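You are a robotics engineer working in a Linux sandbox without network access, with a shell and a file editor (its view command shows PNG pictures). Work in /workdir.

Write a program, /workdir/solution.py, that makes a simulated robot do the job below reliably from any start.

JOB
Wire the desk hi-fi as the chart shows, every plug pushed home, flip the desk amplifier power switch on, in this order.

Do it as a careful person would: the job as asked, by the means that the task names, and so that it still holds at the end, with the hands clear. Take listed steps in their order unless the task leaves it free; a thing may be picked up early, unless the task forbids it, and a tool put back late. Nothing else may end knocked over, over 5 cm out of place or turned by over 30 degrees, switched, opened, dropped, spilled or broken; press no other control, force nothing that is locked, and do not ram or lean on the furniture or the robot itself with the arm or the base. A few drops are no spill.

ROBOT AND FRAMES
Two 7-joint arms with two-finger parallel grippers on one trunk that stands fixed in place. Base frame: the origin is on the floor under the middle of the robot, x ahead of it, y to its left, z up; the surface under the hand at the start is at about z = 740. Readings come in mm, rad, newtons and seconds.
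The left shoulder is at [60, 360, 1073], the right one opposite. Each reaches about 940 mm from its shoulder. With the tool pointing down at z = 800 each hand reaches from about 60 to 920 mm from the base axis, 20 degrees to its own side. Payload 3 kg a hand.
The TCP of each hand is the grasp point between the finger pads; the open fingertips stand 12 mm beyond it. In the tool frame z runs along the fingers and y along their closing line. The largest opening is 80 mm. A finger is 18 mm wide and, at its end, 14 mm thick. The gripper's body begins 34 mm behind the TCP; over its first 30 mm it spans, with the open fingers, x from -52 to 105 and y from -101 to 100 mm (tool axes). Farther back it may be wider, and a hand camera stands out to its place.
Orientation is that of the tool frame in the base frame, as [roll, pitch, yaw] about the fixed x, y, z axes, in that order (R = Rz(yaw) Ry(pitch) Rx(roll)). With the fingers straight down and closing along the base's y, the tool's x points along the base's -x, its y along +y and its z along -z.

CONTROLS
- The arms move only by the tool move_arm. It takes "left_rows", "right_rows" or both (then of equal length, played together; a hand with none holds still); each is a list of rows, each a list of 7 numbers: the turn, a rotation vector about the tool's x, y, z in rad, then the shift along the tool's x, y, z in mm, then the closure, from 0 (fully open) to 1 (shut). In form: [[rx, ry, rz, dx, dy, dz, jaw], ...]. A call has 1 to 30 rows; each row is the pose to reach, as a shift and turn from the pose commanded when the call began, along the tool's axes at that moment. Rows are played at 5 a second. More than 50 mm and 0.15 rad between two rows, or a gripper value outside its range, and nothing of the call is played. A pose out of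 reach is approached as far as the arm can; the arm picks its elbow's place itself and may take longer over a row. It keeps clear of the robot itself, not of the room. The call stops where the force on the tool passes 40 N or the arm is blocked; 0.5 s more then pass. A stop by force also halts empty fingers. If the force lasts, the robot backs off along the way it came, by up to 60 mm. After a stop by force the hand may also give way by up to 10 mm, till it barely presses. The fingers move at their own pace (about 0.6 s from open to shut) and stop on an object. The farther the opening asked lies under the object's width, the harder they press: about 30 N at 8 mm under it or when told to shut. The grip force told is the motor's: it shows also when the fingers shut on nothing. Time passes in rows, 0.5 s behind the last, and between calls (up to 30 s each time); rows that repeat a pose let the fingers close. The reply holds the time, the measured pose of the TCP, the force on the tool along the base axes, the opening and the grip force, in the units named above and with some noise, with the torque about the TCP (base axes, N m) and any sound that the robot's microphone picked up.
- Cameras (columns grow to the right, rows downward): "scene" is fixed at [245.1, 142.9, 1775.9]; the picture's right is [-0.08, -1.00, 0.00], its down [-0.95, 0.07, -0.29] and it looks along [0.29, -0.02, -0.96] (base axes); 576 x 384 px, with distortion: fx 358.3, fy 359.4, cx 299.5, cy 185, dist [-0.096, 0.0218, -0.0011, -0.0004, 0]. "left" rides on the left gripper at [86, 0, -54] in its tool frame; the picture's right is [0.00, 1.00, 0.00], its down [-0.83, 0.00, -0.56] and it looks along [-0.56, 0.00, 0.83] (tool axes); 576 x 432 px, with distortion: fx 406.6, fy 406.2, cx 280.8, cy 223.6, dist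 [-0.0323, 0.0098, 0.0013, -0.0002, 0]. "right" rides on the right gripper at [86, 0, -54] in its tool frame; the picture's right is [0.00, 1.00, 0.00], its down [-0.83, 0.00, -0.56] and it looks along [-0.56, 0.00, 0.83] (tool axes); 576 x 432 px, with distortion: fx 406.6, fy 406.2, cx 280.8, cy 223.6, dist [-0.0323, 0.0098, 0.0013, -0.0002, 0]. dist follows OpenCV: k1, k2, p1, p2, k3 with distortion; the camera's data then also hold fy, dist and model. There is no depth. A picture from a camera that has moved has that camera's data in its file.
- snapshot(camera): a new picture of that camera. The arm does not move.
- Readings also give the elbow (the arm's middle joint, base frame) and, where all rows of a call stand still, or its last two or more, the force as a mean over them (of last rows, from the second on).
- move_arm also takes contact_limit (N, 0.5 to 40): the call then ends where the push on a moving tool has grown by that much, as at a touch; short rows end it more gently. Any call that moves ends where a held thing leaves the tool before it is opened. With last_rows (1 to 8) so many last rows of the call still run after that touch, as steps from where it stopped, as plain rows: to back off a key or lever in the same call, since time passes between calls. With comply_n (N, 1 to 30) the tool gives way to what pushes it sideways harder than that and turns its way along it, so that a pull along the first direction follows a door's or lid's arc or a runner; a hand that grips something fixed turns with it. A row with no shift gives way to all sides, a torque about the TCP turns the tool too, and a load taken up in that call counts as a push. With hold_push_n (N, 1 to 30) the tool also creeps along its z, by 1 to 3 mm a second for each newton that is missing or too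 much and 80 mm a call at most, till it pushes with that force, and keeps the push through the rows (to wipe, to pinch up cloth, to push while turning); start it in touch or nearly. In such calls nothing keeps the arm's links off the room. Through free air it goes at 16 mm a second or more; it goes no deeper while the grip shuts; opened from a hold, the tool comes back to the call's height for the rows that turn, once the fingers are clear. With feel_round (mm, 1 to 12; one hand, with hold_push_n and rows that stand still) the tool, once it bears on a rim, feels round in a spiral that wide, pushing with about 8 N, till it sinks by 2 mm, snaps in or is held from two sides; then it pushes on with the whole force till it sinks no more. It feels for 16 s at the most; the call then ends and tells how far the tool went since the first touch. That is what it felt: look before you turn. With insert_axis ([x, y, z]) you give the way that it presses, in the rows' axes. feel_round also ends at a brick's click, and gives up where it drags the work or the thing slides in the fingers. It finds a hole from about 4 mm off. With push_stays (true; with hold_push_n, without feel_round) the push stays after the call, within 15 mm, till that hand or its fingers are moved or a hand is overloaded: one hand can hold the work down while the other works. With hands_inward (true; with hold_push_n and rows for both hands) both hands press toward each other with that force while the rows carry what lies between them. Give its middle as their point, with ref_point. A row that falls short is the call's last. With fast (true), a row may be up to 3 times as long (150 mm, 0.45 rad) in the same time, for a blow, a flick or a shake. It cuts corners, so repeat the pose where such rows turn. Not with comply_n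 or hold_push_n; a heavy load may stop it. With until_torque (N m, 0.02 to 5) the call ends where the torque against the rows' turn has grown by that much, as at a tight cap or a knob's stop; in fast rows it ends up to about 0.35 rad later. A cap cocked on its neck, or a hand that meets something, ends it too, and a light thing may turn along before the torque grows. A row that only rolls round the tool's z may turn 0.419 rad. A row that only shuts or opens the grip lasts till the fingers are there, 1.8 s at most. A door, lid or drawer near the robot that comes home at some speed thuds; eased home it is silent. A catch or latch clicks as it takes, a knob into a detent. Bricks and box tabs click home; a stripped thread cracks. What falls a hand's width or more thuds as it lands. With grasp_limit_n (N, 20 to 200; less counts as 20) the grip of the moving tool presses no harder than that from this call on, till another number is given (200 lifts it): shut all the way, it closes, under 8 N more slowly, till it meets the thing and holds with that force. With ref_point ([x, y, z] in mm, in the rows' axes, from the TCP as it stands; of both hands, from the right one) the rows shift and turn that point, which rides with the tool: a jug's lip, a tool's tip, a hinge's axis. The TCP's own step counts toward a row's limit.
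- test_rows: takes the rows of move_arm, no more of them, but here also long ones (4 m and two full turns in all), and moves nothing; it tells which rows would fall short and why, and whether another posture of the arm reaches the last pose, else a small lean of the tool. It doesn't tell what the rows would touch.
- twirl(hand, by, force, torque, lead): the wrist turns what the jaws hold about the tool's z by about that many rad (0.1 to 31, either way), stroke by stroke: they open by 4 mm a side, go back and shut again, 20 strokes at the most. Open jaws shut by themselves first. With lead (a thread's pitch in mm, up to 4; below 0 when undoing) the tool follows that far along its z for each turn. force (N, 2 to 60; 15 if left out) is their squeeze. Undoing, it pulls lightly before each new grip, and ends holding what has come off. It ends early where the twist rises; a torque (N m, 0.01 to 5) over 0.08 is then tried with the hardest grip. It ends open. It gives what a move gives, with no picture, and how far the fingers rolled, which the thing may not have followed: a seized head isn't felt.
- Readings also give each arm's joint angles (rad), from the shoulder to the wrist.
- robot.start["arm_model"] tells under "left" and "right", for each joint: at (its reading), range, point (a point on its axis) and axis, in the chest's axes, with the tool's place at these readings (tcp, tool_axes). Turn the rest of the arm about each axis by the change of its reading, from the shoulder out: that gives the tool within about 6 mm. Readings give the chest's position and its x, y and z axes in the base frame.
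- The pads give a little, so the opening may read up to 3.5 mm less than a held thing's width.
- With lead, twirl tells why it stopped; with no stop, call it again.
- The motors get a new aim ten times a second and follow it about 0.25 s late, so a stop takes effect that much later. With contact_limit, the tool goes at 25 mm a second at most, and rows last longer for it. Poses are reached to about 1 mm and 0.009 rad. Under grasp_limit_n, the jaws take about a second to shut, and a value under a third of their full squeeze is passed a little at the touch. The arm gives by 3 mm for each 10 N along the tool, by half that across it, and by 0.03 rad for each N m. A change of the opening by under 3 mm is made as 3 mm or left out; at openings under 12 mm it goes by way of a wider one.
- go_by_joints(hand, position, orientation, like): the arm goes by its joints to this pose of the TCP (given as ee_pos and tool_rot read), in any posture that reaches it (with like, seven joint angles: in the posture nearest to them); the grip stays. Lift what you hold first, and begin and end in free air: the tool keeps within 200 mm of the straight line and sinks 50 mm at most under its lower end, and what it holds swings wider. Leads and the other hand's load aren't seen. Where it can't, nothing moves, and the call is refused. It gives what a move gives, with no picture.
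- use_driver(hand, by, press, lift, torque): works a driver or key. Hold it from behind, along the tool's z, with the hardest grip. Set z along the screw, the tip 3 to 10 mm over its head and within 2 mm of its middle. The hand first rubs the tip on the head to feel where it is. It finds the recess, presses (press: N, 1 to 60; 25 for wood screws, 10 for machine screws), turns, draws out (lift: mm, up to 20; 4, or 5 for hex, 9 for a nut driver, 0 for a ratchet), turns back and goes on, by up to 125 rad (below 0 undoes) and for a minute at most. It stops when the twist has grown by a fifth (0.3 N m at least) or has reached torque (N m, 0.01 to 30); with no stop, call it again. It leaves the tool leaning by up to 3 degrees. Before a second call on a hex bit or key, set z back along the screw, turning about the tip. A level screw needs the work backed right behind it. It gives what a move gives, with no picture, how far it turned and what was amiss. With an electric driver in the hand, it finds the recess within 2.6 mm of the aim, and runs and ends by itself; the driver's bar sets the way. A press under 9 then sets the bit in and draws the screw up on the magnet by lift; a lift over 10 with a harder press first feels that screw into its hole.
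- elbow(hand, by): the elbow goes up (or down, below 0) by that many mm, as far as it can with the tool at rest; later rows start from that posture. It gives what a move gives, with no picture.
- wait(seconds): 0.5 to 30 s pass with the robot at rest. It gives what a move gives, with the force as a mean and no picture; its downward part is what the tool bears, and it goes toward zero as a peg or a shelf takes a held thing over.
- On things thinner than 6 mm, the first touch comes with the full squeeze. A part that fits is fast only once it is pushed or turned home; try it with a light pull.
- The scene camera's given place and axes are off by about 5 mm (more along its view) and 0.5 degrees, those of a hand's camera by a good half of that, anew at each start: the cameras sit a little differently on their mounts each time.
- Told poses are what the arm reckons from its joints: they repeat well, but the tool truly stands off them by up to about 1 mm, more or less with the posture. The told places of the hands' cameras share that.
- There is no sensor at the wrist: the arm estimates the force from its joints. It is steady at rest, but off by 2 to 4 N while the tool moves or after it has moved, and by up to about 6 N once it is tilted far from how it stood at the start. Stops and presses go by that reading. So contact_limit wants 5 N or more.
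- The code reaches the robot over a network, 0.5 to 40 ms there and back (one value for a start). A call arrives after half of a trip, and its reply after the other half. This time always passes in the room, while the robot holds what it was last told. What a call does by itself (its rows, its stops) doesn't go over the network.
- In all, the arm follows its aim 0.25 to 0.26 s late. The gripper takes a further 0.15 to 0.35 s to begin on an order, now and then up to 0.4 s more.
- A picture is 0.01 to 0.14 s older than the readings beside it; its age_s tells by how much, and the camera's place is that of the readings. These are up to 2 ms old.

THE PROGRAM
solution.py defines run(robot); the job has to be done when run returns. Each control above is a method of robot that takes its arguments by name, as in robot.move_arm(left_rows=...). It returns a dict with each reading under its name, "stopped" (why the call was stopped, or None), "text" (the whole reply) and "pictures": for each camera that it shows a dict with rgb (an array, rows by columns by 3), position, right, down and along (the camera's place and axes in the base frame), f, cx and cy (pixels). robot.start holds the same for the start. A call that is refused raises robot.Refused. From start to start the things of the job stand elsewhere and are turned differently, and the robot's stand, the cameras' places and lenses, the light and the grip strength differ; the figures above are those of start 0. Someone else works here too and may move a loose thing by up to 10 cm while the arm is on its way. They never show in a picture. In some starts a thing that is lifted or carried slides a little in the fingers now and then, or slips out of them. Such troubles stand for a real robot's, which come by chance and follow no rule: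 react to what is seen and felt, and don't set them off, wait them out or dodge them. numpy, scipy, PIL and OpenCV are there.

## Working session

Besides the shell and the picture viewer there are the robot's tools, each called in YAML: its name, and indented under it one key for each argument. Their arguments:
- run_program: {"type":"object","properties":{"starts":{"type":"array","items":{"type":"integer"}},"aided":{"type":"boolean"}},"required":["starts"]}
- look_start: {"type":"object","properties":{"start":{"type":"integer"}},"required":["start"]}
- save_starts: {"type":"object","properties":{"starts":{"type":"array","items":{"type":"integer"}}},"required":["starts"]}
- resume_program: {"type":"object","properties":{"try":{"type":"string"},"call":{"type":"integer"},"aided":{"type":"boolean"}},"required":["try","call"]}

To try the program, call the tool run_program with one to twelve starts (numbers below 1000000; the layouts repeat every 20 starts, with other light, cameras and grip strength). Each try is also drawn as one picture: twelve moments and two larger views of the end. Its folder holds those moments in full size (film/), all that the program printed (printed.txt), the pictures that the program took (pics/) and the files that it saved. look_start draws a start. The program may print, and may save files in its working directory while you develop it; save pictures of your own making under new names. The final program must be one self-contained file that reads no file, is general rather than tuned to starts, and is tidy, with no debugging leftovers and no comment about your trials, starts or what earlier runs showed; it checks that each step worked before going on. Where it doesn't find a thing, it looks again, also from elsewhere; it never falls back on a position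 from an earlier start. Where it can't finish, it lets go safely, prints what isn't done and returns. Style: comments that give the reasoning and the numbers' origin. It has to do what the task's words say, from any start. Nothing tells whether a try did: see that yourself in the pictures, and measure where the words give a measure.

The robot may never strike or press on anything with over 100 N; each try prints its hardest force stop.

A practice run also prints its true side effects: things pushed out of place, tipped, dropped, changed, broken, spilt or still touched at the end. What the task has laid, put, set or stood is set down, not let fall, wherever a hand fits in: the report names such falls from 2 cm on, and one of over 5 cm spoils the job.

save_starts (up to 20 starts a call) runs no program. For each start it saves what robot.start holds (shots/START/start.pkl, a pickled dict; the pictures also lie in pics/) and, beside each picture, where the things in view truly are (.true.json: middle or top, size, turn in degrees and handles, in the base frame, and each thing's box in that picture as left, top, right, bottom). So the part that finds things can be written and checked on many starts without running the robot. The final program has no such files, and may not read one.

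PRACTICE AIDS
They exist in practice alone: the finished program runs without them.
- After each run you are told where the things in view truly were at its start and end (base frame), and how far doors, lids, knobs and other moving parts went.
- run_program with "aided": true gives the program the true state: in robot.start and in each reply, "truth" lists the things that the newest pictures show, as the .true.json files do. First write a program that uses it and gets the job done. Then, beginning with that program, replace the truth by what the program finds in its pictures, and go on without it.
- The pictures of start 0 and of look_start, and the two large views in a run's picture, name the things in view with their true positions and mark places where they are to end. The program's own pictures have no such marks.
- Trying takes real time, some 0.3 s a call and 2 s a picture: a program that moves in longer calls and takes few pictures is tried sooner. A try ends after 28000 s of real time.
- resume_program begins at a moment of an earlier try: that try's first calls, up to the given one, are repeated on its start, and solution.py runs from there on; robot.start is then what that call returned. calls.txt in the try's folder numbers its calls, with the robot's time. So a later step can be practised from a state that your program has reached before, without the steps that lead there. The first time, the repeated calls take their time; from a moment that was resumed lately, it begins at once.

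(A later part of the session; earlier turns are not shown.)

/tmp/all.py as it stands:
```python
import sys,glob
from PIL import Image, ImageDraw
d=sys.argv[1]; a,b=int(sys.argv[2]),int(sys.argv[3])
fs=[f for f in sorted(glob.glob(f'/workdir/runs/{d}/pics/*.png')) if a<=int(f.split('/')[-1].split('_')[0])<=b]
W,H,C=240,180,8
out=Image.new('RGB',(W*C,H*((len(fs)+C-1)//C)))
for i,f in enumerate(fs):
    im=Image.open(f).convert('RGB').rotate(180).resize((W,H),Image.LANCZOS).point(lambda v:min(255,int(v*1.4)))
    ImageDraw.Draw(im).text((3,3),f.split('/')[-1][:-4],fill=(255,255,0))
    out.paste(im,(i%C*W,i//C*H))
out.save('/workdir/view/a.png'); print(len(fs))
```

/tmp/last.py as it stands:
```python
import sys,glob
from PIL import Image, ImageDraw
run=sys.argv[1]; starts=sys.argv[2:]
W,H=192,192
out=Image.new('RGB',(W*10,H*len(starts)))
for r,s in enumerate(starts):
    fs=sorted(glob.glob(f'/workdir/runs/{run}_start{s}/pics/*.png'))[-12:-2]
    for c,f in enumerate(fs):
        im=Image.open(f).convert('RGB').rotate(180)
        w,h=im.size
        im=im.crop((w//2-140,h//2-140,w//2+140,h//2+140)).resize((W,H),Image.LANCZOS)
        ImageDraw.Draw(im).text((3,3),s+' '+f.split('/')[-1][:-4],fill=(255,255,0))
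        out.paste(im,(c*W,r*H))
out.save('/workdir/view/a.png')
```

View /workdir/view/b.png

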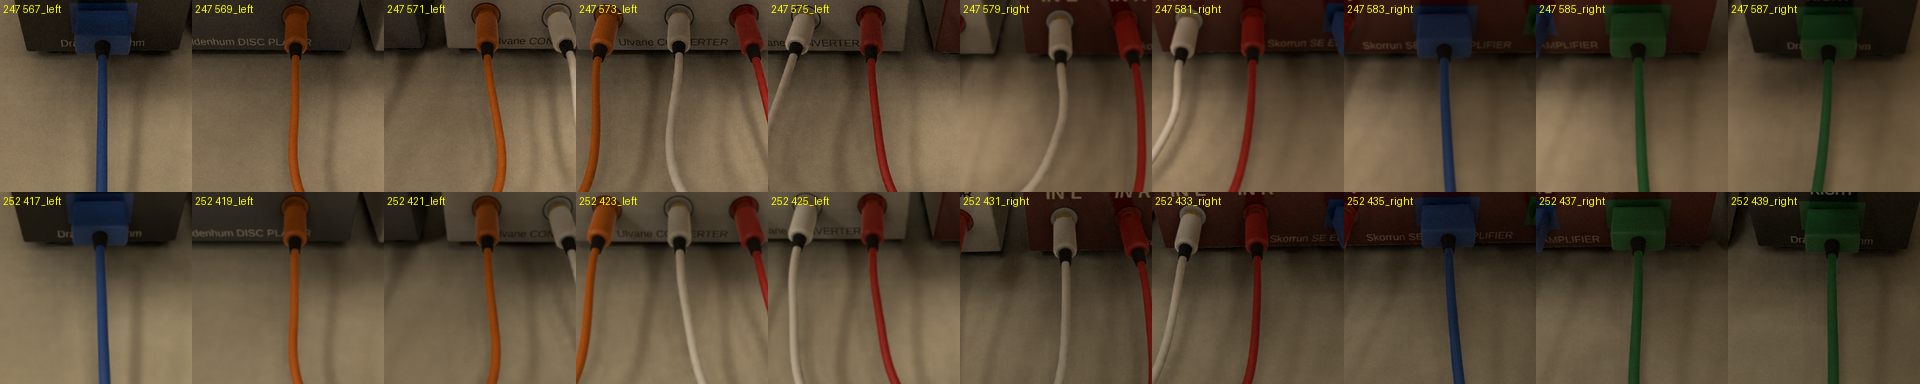

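View /workdir/view/a.png

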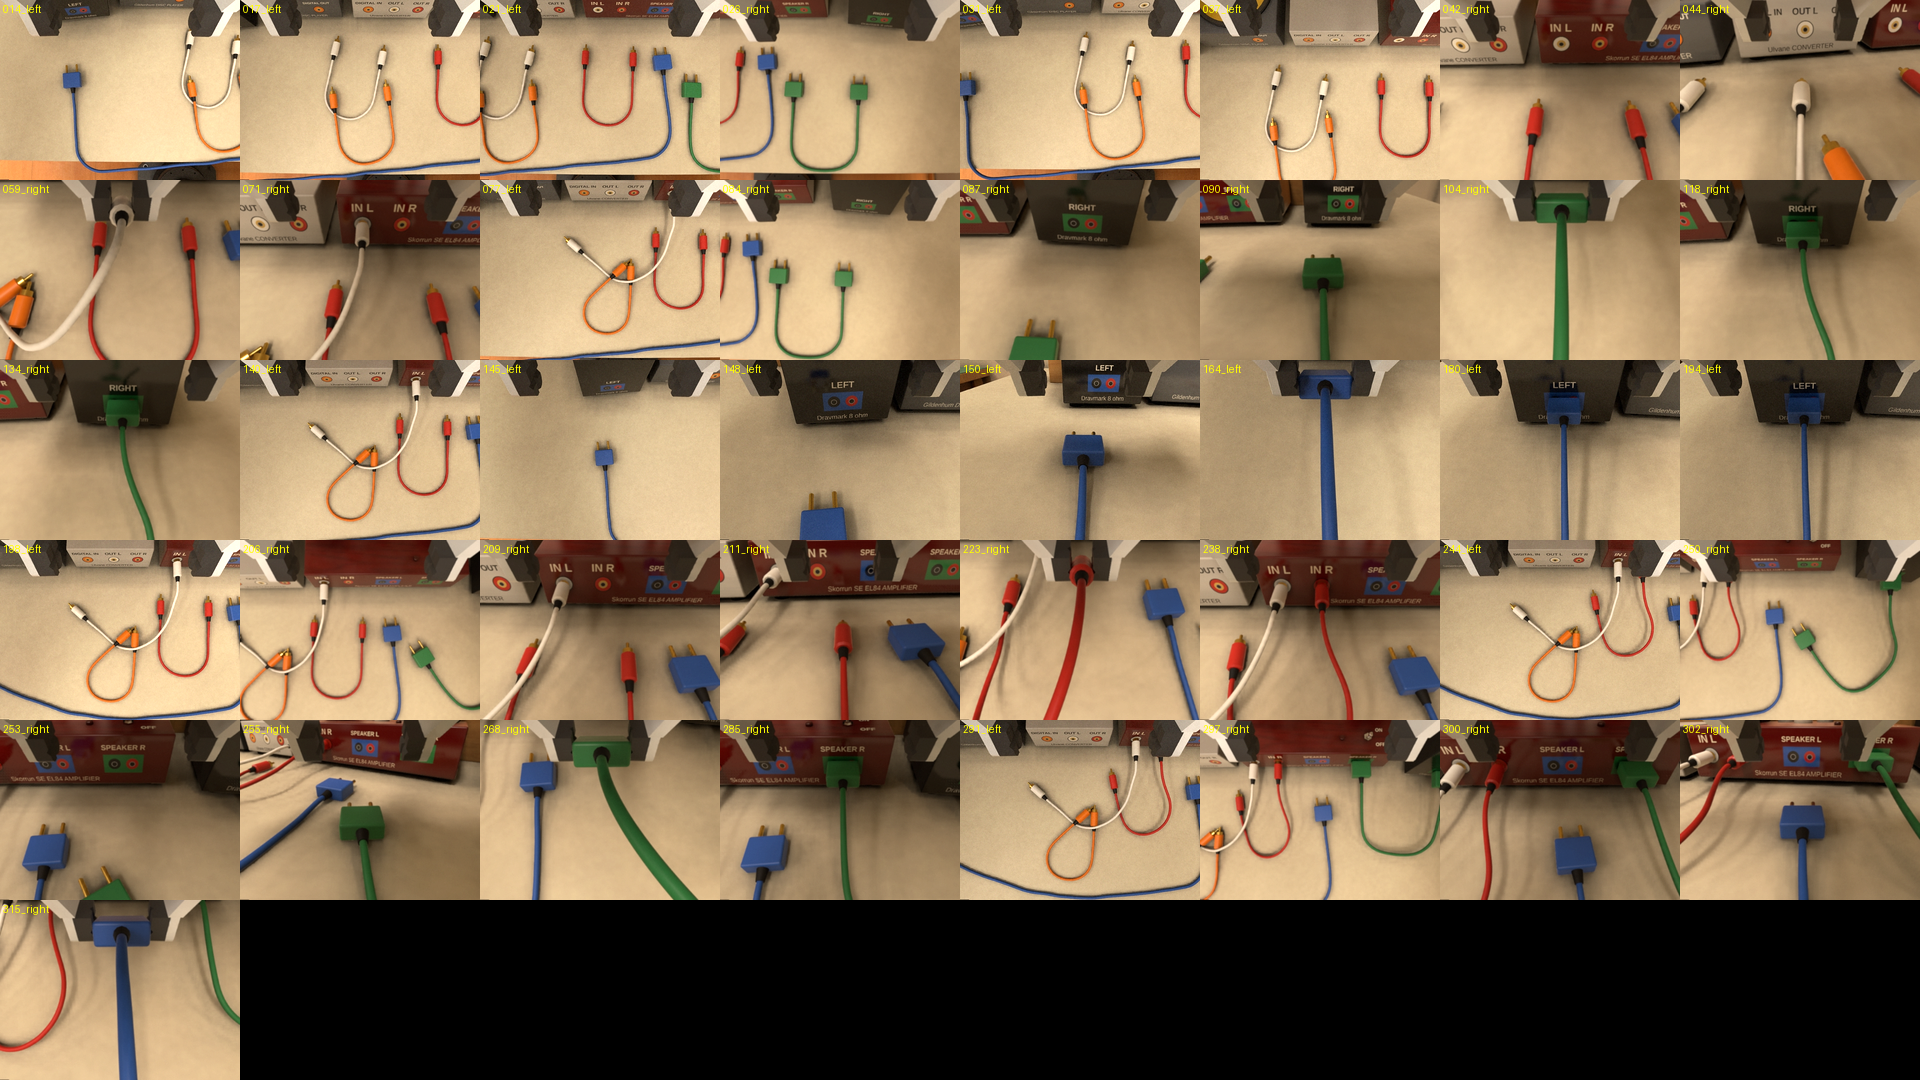

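run_program:
  starts: [241,242,243,255,256,257,258,259]
  aided: false

```text
start 241: the program ran to its end; ended at 701 s after 472 calls; force stops 0; side effects: none; picture: runs/039_start241/film.png
truly, at the start (base frame, mm): orange digital lead middle [432.0, 354.0, 743.0]; orange phono plug middle [486.0, 433.0, 747.0], turned -66.0 degrees; orange phono plug middle [527.0, 342.0, 747.0], turned -66.0 degrees; white signal lead middle [352.0, 282.0, 743.0]; white phono plug middle [446.0, 283.0, 747.0], turned -118.0 degrees; white phono plug middle [403.0, 204.0, 747.0], turned -118.0 degrees; red signal lead middle [433.0, 95.0, 743.0]; red phono plug middle [500.0, 161.0, 747.0], turned -74.0 degrees; red phono plug middle [525.0, 74.0, 747.0], turned -74.0 degrees; blue speaker lead middle [319.0, 279.0, 701.0]; blue banana plug middle [443.0, -13.0, 747.0], turned -101.0 degrees; green speaker lead middle [351.0, -170.0, 743.0]; green banana plug middle [436.0, -92.0, 747.0], turned -79.0 degrees; green banana plug middle [459.0, -210.0, 747.0], turned -79.0 degrees; desk amplifier power switch middle [603.0, -76.0, 820.0], turned to -0.0 degrees (shut 0.0, open 36.0); right desk speaker middle [659.0, -210.0, 835.0], turned -86.0 degrees
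truly, at the end (base frame, mm): orange digital lead middle [501.0, 320.0, 766.0]; orange phono plug middle [583.0, 360.0, 776.0], turned -90.0 degrees; orange phono plug middle [583.0, 278.0, 776.0], turned -93.0 degrees; white signal lead middle [501.0, 180.0, 763.0]; white phono plug middle [579.0, 233.0, 775.0], turned -95.0 degrees; white phono plug middle [582.0, 117.0, 776.0], turned -96.0 degrees; red signal lead middle [496.0, 138.0, 764.0]; red phono plug middle [574.0, 191.0, 775.0], turned -94.0 degrees; red phono plug middle [577.0, 75.0, 775.0], turned -96.0 degrees; blue speaker lead middle [404.0, 274.0, 750.0]; blue banana plug middle [571.0, 552.0, 776.0], turned -86.0 degrees; blue banana plug middle [575.0, 7.0, 776.0], turned -95.0 degrees; green speaker lead middle [475.0, -141.0, 763.0]; green banana plug middle [568.0, -68.0, 776.0], turned -95.0 degrees; green banana plug middle [572.0, -215.0, 776.0], turned -88.0 degrees; desk amplifier power switch middle [609.0, -77.0, 820.0], turned to 36.0 degrees (shut 0.0, open 36.0)
truly, parts that move: desk amplifier power switch turns from 0 (shut) to 36 (open) degrees: -0 at the start, -0 to 36 on the way, 36 at the end
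Wired and switched on.

start 242: the program ran to its end; ended at 716 s after 476 calls; force stops 0; side effects: none; picture: runs/039_start242/film.png
truly, at the start (base frame, mm): orange digital lead middle [566.0, 378.0, 743.0]; orange phono plug middle [661.0, 391.0, 747.0], turned -114.0 degrees; orange phono plug middle [621.0, 300.0, 747.0], turned -114.0 degrees; white signal lead middle [532.0, 176.0, 743.0]; white phono plug middle [614.0, 221.0, 747.0], turned -90.0 degrees; white phono plug middle [614.0, 130.0, 747.0], turned -90.0 degrees; red signal lead middle [601.0, 33.0, 743.0]; red phono plug middle [688.0, 68.0, 747.0], turned -97.0 degrees; red phono plug middle [677.0, -22.0, 747.0], turned -97.0 degrees; blue speaker lead middle [477.0, 225.0, 736.0]; blue banana plug middle [674.0, 475.0, 747.0], turned -101.0 degrees; blue banana plug middle [568.0, -80.0, 747.0], turned -101.0 degrees; green speaker lead middle [555.0, -156.0, 743.0]; green banana plug middle [665.0, -110.0, 747.0], turned -101.0 degrees; green banana plug middle [641.0, -228.0, 747.0], turned -101.0 degrees; desk amplifier power switch middle [758.0, -128.0, 820.0], turned to -0.0 degrees (shut 0.0, open 36.0)
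truly, at the end (base frame, mm): orange digital lead middle [652.0, 265.0, 768.0]; orange phono plug middle [733.0, 311.0, 777.0], turned -89.0 degrees; orange phono plug middle [733.0, 222.0, 776.0], turned -89.0 degrees; white signal lead middle [647.0, 121.0, 764.0]; white phono plug middle [734.0, 177.0, 775.0], turned -90.0 degrees; white phono plug middle [720.0, 63.0, 775.0], turned -92.0 degrees; red signal lead middle [647.0, 83.0, 764.0]; red phono plug middle [734.0, 135.0, 776.0], turned -90.0 degrees; red phono plug middle [720.0, 21.0, 775.0], turned -91.0 degrees; blue speaker lead middle [552.0, 225.0, 750.0]; blue banana plug middle [720.0, 491.0, 776.0], turned -86.0 degrees; blue banana plug middle [724.0, -47.0, 776.0], turned -91.0 degrees; green speaker lead middle [620.0, -193.0, 763.0]; green banana plug middle [723.0, -122.0, 776.0], turned -91.0 degrees; green banana plug middle [709.0, -264.0, 776.0], turned -93.0 degrees
truly, parts that move: desk amplifier power switch turns from 0 (shut) to 36 (open) degrees: -0 at the start, -0 to 36 on the way, 36 at the end
Wired and switched on.

start 243: the program ran to its end; ended at 673 s after 423 calls; force stops 0; side effects: none; picture: runs/039_start243/film.png
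truly, at the start (base frame, mm): orange digital lead middle [500.0, 200.0, 743.0]; orange phono plug middle [585.0, 242.0, 747.0], turned -95.0 degrees; orange phono plug middle [576.0, 143.0, 747.0], turned -95.0 degrees; white signal lead middle [455.0, -66.0, 745.0]; white phono plug middle [524.0, -6.0, 747.0], turned -79.0 degrees; white phono plug middle [548.0, -92.0, 747.0], turned -79.0 degrees; red signal lead middle [440.0, -66.0, 743.0]; red phono plug middle [534.0, -55.0, 747.0], turned -110.0 degrees; red phono plug middle [499.0, -138.0, 747.0], turned -112.0 degrees; blue speaker lead middle [434.0, 85.0, 744.0]; blue banana plug middle [575.0, 374.0, 747.0], turned -88.0 degrees; blue banana plug middle [594.0, -191.0, 747.0], turned -89.0 degrees; green speaker lead middle [393.0, -333.0, 743.0]; green banana plug middle [485.0, -264.0, 747.0], turned -85.0 degrees; green banana plug middle [496.0, -383.0, 747.0], turned -85.0 degrees; desk amplifier power switch middle [666.0, -273.0, 820.0], turned to -0.0 degrees (shut 0.0, open 36.0)
truly, at the end (base frame, mm): orange digital lead middle [550.0, 110.0, 766.0]; orange phono plug middle [630.0, 158.0, 776.0], turned -88.0 degrees; orange phono plug middle [631.0, 68.0, 776.0], turned -88.0 degrees; white signal lead middle [550.0, -28.0, 764.0]; white phono plug middle [632.0, 22.0, 775.0], turned -88.0 degrees; white phono plug middle [629.0, -83.0, 776.0], turned -91.0 degrees; red signal lead middle [551.0, -72.0, 762.0]; red phono plug middle [633.0, -20.0, 776.0], turned -89.0 degrees; red phono plug middle [628.0, -125.0, 776.0], turned -91.0 degrees; blue speaker lead middle [474.0, 77.0, 750.0]; blue banana plug middle [625.0, 352.0, 776.0], turned -90.0 degrees; blue banana plug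 middle [631.0, -193.0, 776.0], turned -91.0 degrees; green speaker lead middle [528.0, -336.0, 763.0]; green banana plug middle [630.0, -268.0, 776.0], turned -91.0 degrees; green banana plug middle [618.0, -412.0, 776.0], turned -92.0 degrees; desk amplifier power switch middle [672.0, -273.0, 820.0], turned to 36.0 degrees (shut 0.0, open 36.0)
truly, parts that move: desk amplifier power switch turns from 0 (shut) to 36 (open) degrees: -0 at the start, -0 to 36 on the way, 36 at the end
Wired and switched on.

start 255: the program ran to its end; ended at 825 s after 535 calls; force stops 0; side effects: none; picture: runs/039_start255/film.png
truly, at the start (base frame, mm): orange digital lead middle [390.0, 198.0, 743.0]; orange phono plug middle [432.0, 284.0, 747.0], turned -58.0 degrees; orange phono plug middle [485.0, 199.0, 747.0], turned -58.0 degrees; white signal lead middle [478.0, 99.0, 743.0]; white phono plug middle [566.0, 131.0, 747.0], turned -98.0 degrees; white phono plug middle [553.0, 42.0, 747.0], turned -98.0 degrees; red signal lead middle [485.0, -32.0, 743.0]; red phono plug middle [575.0, -4.0, 747.0], turned -101.0 degrees; red phono plug middle [557.0, -92.0, 747.0], turned -101.0 degrees; blue speaker lead middle [336.0, 163.0, 687.0]; blue banana plug middle [483.0, 435.0, 747.0], turned -87.0 degrees; blue banana plug middle [446.0, -128.0, 747.0], turned -100.0 degrees; green speaker lead middle [459.0, -284.0, 743.0]; green banana plug middle [522.0, -188.0, 747.0], turned -65.0 degrees; green banana plug middle [573.0, -296.0, 747.0], turned -65.0 degrees; desk amplifier power switch middle [652.0, -128.0, 820.0], turned to -0.0 degrees (shut 0.0, open 36.0)
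truly, at the end (base frame, mm): orange digital lead middle [553.0, 263.0, 763.0]; orange phono plug middle [632.0, 310.0, 775.0], turned -91.0 degrees; orange phono plug middle [634.0, 213.0, 775.0], turned -89.0 degrees; white signal lead middle [546.0, 122.0, 758.0]; white phono plug middle [634.0, 167.0, 776.0], turned -89.0 degrees; white phono plug middle [613.0, 62.0, 776.0], turned -89.0 degrees; red signal lead middle [543.0, 79.0, 762.0]; red phono plug middle [634.0, 125.0, 775.0], turned -90.0 degrees; red phono plug middle [612.0, 20.0, 775.0], turned -90.0 degrees; blue speaker lead middle [460.0, 221.0, 750.0]; blue banana plug middle [637.0, 495.0, 776.0], turned -89.0 degrees; blue banana plug middle [617.0, -48.0, 776.0], turned -90.0 degrees; green speaker lead middle [526.0, -179.0, 762.0]; green banana plug middle [616.0, -123.0, 776.0], turned -91.0 degrees; green banana plug middle [630.0, -242.0, 776.0], turned -100.0 degrees; desk amplifier power switch middle [659.0, -128.0, 820.0], turned to 36.0 degrees (shut 0.0, open 36.0)
truly, parts that move: desk amplifier power switch turns from 0 (shut) to 36 (open) degrees: -0 at the start, -0 to 36 on the way, 36 at the end
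Setback: the white plug is not in the converter
Setback: the white socket of the converter did not show empty
Wired and switched on.

start 256: the program ran to its end; ended at 662 s after 437 calls; force stops 0; side effects: none; picture: runs/039_start256/film.png
truly, at the start (base frame, mm): orange phono plug middle [519.0, 472.0, 747.0], turned -92.0 degrees; orange phono plug middle [516.0, 372.0, 747.0], turned -92.0 degrees; white signal lead middle [445.0, 231.0, 744.0]; white phono plug middle [499.0, 307.0, 747.0], turned -65.0 degrees; white phono plug middle [538.0, 227.0, 747.0], turned -62.0 degrees; red signal lead middle [485.0, 160.0, 745.0]; red phono plug middle [577.0, 178.0, 747.0], turned -108.0 degrees; red phono plug middle [549.0, 92.0, 747.0], turned -108.0 degrees; blue speaker lead middle [403.0, 286.0, 743.0]; blue banana plug middle [569.0, 557.0, 747.0], turned -94.0 degrees; blue banana plug middle [528.0, -6.0, 747.0], turned -94.0 degrees; green speaker lead middle [442.0, -162.0, 743.0]; green banana plug middle [552.0, -127.0, 747.0], turned -104.0 degrees; green banana plug middle [524.0, -244.0, 747.0], turned -104.0 degrees; desk amplifier power switch middle [671.0, -73.0, 820.0], turned to -0.0 degrees (shut 0.0, open 36.0); right desk speaker middle [706.0, -208.0, 835.0], turned -85.0 degrees
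truly, at the end (base frame, mm): orange digital lead middle [548.0, 309.0, 767.0]; orange phono plug middle [625.0, 355.0, 776.0], turned -89.0 degrees; orange phono plug middle [634.0, 272.0, 776.0], turned -89.0 degrees; white signal lead middle [552.0, 171.0, 758.0]; white phono plug middle [634.0, 226.0, 776.0], turned -90.0 degrees; white phono plug middle [627.0, 116.0, 775.0], turned -89.0 degrees; red signal lead middle [551.0, 131.0, 763.0]; red phono plug middle [634.0, 184.0, 776.0], turned -89.0 degrees; red phono plug middle [629.0, 74.0, 775.0], turned -89.0 degrees; blue speaker lead middle [458.0, 271.0, 750.0]; blue banana plug middle [625.0, 538.0, 776.0], turned -77.0 degrees; blue banana plug middle [634.0, 6.0, 776.0], turned -90.0 degrees; green speaker lead middle [540.0, -143.0, 763.0]; green banana plug middle [636.0, -69.0, 776.0], turned -90.0 degrees; green banana plug middle [635.0, -213.0, 776.0], turned -86.0 degrees; desk amplifier power switch middle [678.0, -73.0, 820.0], turned to 36.0 degrees (shut 0.0, open 36.0)
truly, parts that move: desk amplifier power switch turns from 0 (shut) to 36 (open) degrees: -0 at the start, -0 to 36 on the way, 36 at the end
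Wired and switched on.

start 257: the program ran to its end; ended at 995 s after 628 calls; force stops 0; side effects: none; picture: runs/039_start257/film.png
truly, at the start (base frame, mm): orange digital lead middle [454.0, 252.0, 743.0]; orange phono plug middle [522.0, 319.0, 747.0], turned -77.0 degrees; orange phono plug middle [545.0, 222.0, 747.0], turned -77.0 degrees; white signal lead middle [512.0, 105.0, 743.0]; white phono plug middle [579.0, 171.0, 747.0], turned -73.0 degrees; white phono plug middle [604.0, 85.0, 747.0], turned -73.0 degrees; red signal lead middle [486.0, 4.0, 743.0]; red phono plug middle [574.0, 37.0, 747.0], turned -98.0 degrees; red phono plug middle [562.0, -52.0, 747.0], turned -98.0 degrees; blue speaker lead middle [398.0, 94.0, 709.0]; blue banana plug middle [470.0, 404.0, 747.0], turned -75.0 degrees; blue banana plug middle [602.0, -148.0, 747.0], turned -82.0 degrees; green speaker lead middle [493.0, -282.0, 743.0]; green banana plug middle [602.0, -243.0, 747.0], turned -101.0 degrees; green banana plug middle [578.0, -361.0, 747.0], turned -101.0 degrees; desk amplifier power switch middle [723.0, -175.0, 820.0], turned to -0.0 degrees (shut 0.0, open 36.0)
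truly, at the end (base frame, mm): orange digital lead middle [589.0, 214.0, 767.0]; orange phono plug middle [660.0, 259.0, 776.0], turned -88.0 degrees; orange phono plug middle [682.0, 183.0, 776.0], turned -91.0 degrees; white signal lead middle [602.0, 79.0, 764.0]; white phono plug middle [679.0, 138.0, 776.0], turned -94.0 degrees; white phono plug middle [682.0, 15.0, 776.0], turned -91.0 degrees; red signal lead middle [600.0, 36.0, 765.0]; red phono plug middle [676.0, 96.0, 775.0], turned -93.0 degrees; red phono plug middle [682.0, -26.0, 775.0], turned -91.0 degrees; blue speaker lead middle [529.0, 167.0, 750.0]; blue banana plug middle [674.0, 453.0, 776.0], turned -91.0 degrees; blue banana plug middle [688.0, -95.0, 776.0], turned -90.0 degrees; green speaker lead middle [578.0, -231.0, 763.0]; green banana plug middle [687.0, -170.0, 776.0], turned -90.0 degrees; green banana plug middle [662.0, -303.0, 776.0], turned -90.0 degrees; desk amplifier power switch middle [729.0, -175.0, 820.0], turned to 36.0 degrees (shut 0.0, open 36.0)
truly, parts that move: desk amplifier power switch turns from 0 (shut) to 36 (open) degrees: -0 at the start, -0 to 36 on the way, 36 at the end
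Setback: the fingers did not close squarely on the orange plug
Setback: the fingers did not close squarely on the orange plug
Wired and switched on.

start 258: the program ran to its end; ended at 655 s after 410 calls; force stops 0; side effects: none; picture: runs/039_start258/film.png
truly, at the start (base frame, mm): orange digital lead middle [604.0, 248.0, 743.0]; orange phono plug middle [686.0, 297.0, 747.0], turned -91.0 degrees; orange phono plug middle [685.0, 197.0, 747.0], turned -91.0 degrees; white signal lead middle [537.0, 203.0, 744.0]; white phono plug middle [622.0, 241.0, 747.0], turned -94.0 degrees; white phono plug middle [617.0, 152.0, 747.0], turned -95.0 degrees; red signal lead middle [539.0, 64.0, 743.0]; red phono plug middle [629.0, 90.0, 747.0], turned -102.0 degrees; red phono plug middle [610.0, 2.0, 747.0], turned -102.0 degrees; blue speaker lead middle [440.0, 222.0, 670.0]; blue banana plug middle [590.0, 471.0, 747.0], turned -92.0 degrees; blue banana plug middle [487.0, -126.0, 747.0], turned -146.0 degrees; green speaker lead middle [534.0, -233.0, 743.0]; green banana plug middle [628.0, -166.0, 747.0], turned -86.0 degrees; green banana plug middle [636.0, -286.0, 747.0], turned -86.0 degrees; desk amplifier power switch middle [753.0, -132.0, 820.0], turned to -0.0 degrees (shut 0.0, open 36.0)
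truly, at the end (base frame, mm): orange digital lead middle [653.0, 263.0, 765.0]; orange phono plug middle [733.0, 310.0, 776.0], turned -90.0 degrees; orange phono plug middle [734.0, 217.0, 776.0], turned -89.0 degrees; white signal lead middle [649.0, 121.0, 765.0]; white phono plug middle [734.0, 171.0, 776.0], turned -90.0 degrees; white phono plug middle [726.0, 61.0, 775.0], turned -94.0 degrees; red signal lead middle [648.0, 77.0, 764.0]; red phono plug middle [733.0, 129.0, 776.0], turned -90.0 degrees; red phono plug middle [724.0, 19.0, 775.0], turned -94.0 degrees; blue speaker lead middle [564.0, 222.0, 750.0]; blue banana plug middle [738.0, 495.0, 776.0], turned -92.0 degrees; blue banana plug middle [723.0, -49.0, 776.0], turned -94.0 degrees; green speaker lead middle [632.0, -195.0, 763.0]; green banana plug middle [718.0, -124.0, 776.0], turned -94.0 degrees; green banana plug middle [738.0, -261.0, 776.0], turned -88.0 degrees
truly, parts that move: desk amplifier power switch turns from 0 (shut) to 36 (open) degrees: -0 at the start, -0 to 36 on the way, 36 at the end
Wired and switched on.

start 259: the program ran to its end; ended at 763 s after 463 calls; force stops 0; side effects: none; picture: runs/039_start259/film.png
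truly, at the start (base frame, mm): orange digital lead middle [509.0, 203.0, 743.0]; orange phono plug middle [576.0, 271.0, 747.0], turned -76.0 degrees; orange phono plug middle [600.0, 174.0, 747.0], turned -76.0 degrees; white signal lead middle [516.0, 78.0, 744.0]; white phono plug middle [601.0, 119.0, 747.0], turned -92.0 degrees; white phono plug middle [596.0, 29.0, 747.0], turned -93.0 degrees; red signal lead middle [589.0, 18.0, 743.0]; red phono plug middle [679.0, 45.0, 747.0], turned -102.0 degrees; red phono plug middle [660.0, -43.0, 747.0], turned -102.0 degrees; blue speaker lead middle [441.0, 102.0, 689.0]; blue banana plug middle [607.0, 363.0, 747.0], turned -89.0 degrees; blue banana plug middle [533.0, -196.0, 747.0], turned -102.0 degrees; green speaker lead middle [516.0, -266.0, 743.0]; green banana plug middle [637.0, -262.0, 747.0], turned -124.0 degrees; green banana plug middle [571.0, -362.0, 747.0], turned -124.0 degrees; desk amplifier power switch middle [773.0, -225.0, 820.0], turned to -0.0 degrees (shut 0.0, open 36.0)
truly, at the end (base frame, mm): orange digital lead middle [649.0, 165.0, 765.0]; orange phono plug middle [726.0, 208.0, 776.0], turned -92.0 degrees; orange phono plug middle [734.0, 126.0, 776.0], turned -90.0 degrees; white signal lead middle [653.0, 22.0, 763.0]; white phono plug middle [733.0, 80.0, 775.0], turned -90.0 degrees; white phono plug middle [733.0, -34.0, 775.0], turned -91.0 degrees; red signal lead middle [654.0, -17.0, 762.0]; red phono plug middle [733.0, 38.0, 776.0], turned -91.0 degrees; red phono plug middle [733.0, -77.0, 776.0], turned -90.0 degrees; blue speaker lead middle [569.0, 129.0, 750.0]; blue banana plug middle [738.0, 395.0, 776.0], turned -89.0 degrees; blue banana plug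 middle [737.0, -144.0, 776.0], turned -90.0 degrees; green speaker lead middle [642.0, -299.0, 763.0]; green banana plug middle [738.0, -220.0, 776.0], turned -90.0 degrees; green banana plug middle [738.0, -356.0, 776.0], turned -88.0 degrees; desk amplifier power switch middle [779.0, -225.0, 820.0], turned to 36.0 degrees (shut 0.0, open 36.0)
truly, parts that move: desk amplifier power switch turns from 0 (shut) to 36 (open) degrees: -0 at the start, -0 to 36 on the way, 36 at the end
Wired and switched on.
```

```bash
cd /workdir; md5sum solution.py runs/038_start240/solution.py runs/039_start259/solution.py; python3 /tmp/last.py 039 255 257; cp view/a.png view/b.png; python3 /tmp/all.py 039_start255 150 520; cat runs/03[89]_start*/printed.txt | sort | uniq -c
```

```text
be40313ec26161b8cad99e5c76c52870  solution.py
be40313ec26161b8cad99e5c76c52870  runs/038_start240/solution.py
be40313ec26161b8cad99e5c76c52870  runs/039_start259/solution.py
44
      2 Setback: the fingers did not close squarely on the orange plug
      1 Setback: the fingers met something above the blue plug
      1 Setback: the fingers met something above the green plug
      1 Setback: the orange plug does not show where it was
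      1 Setback: the red plug does not show where it was
      1 Setback: the white plug is not in the converter
      1 Setback: the white socket of the converter did not show empty
     20 Wired and switched on.
```

View /workdir/view/b.png

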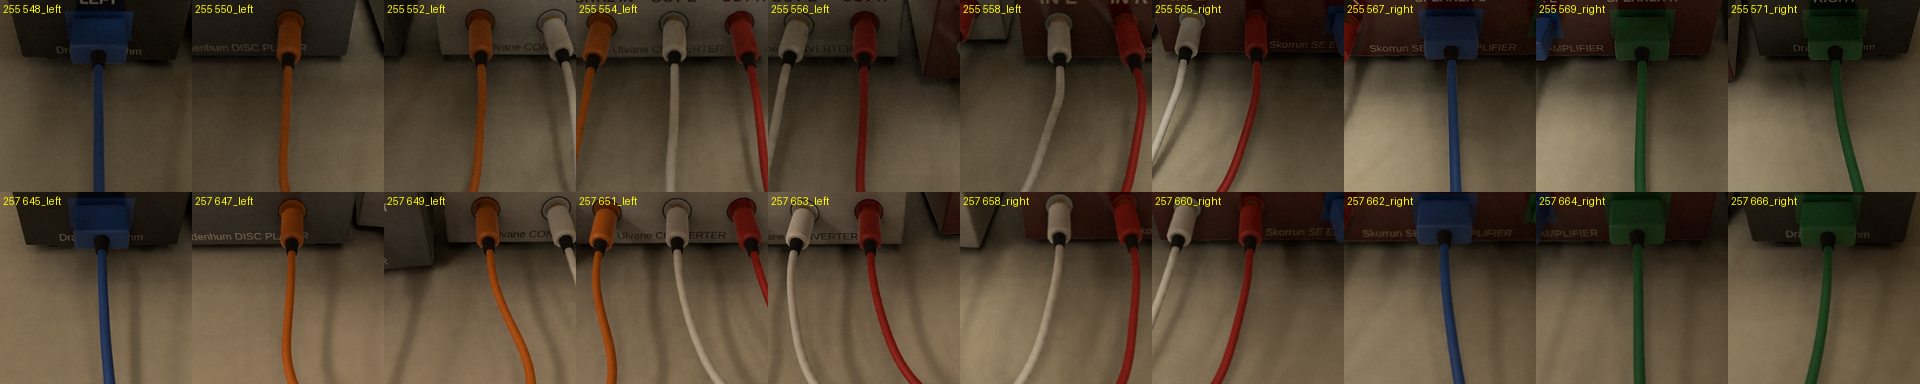

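View /workdir/view/a.png

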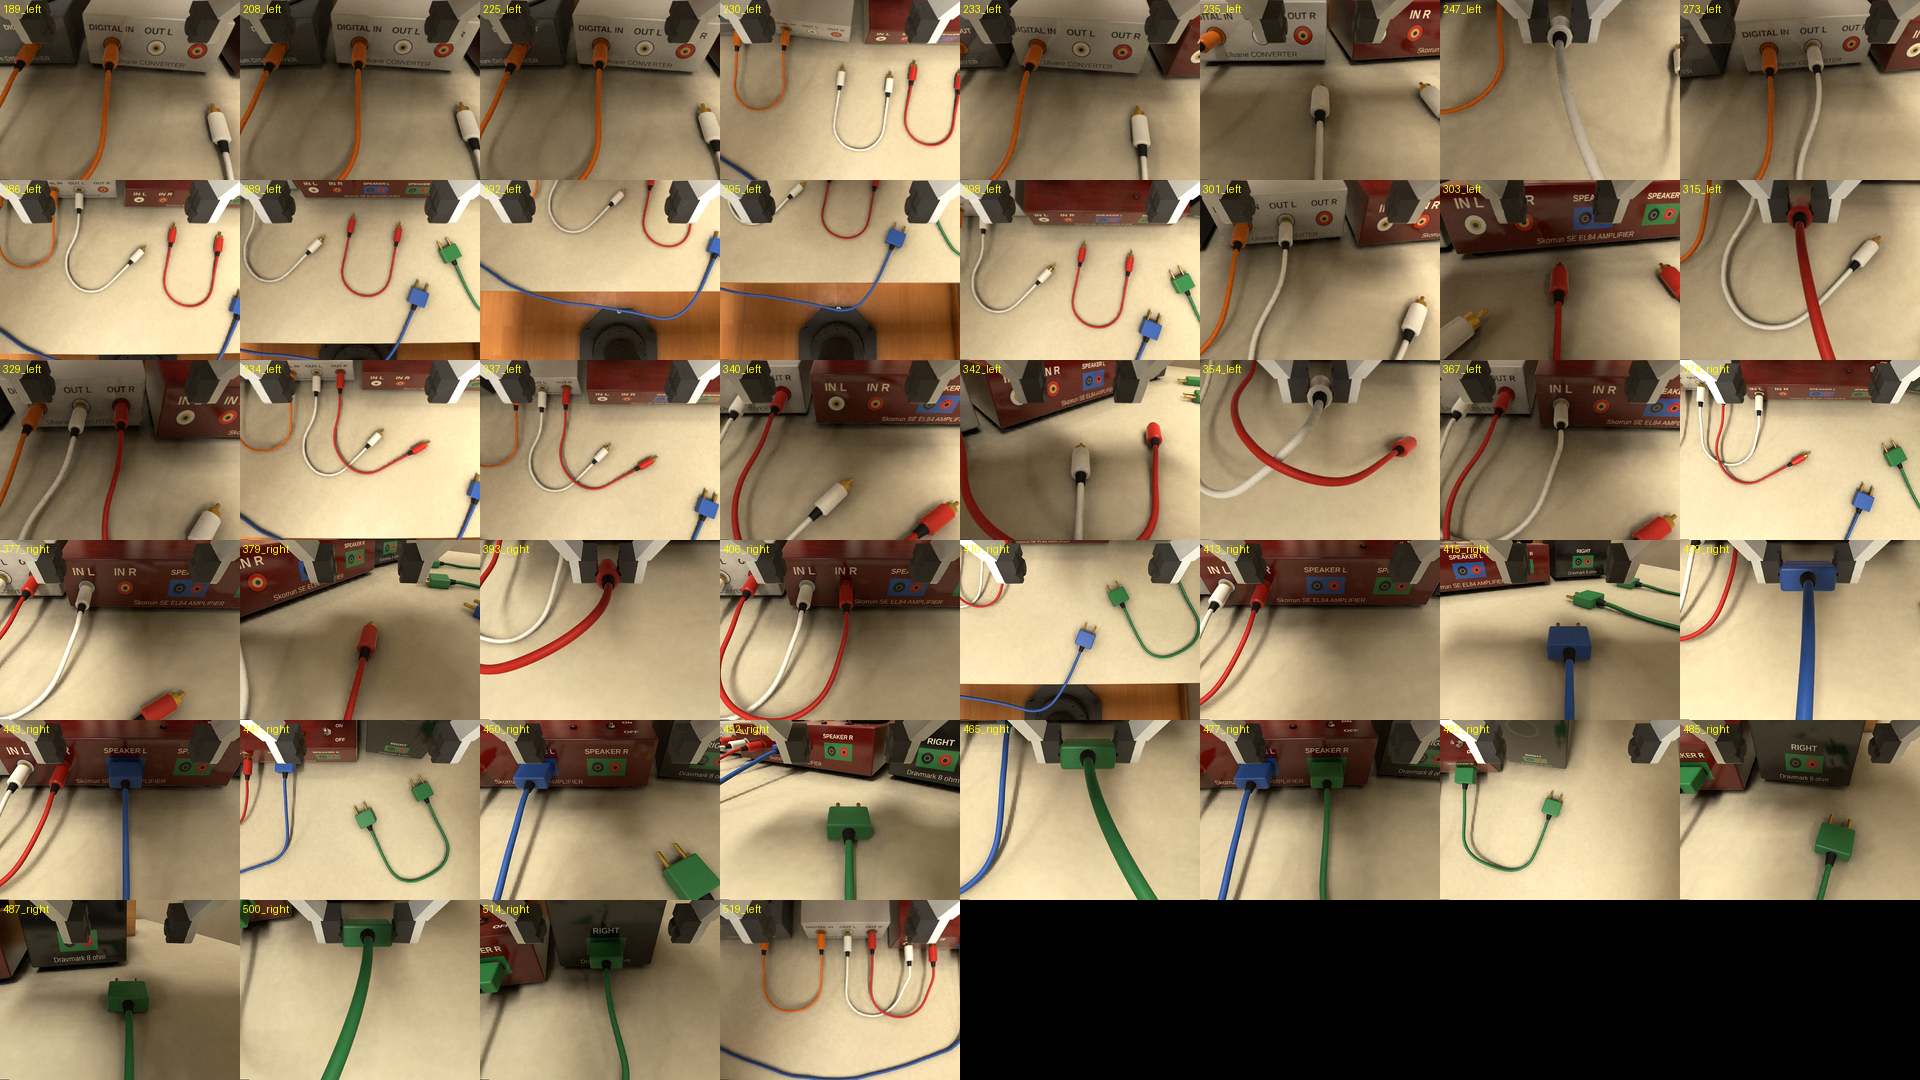

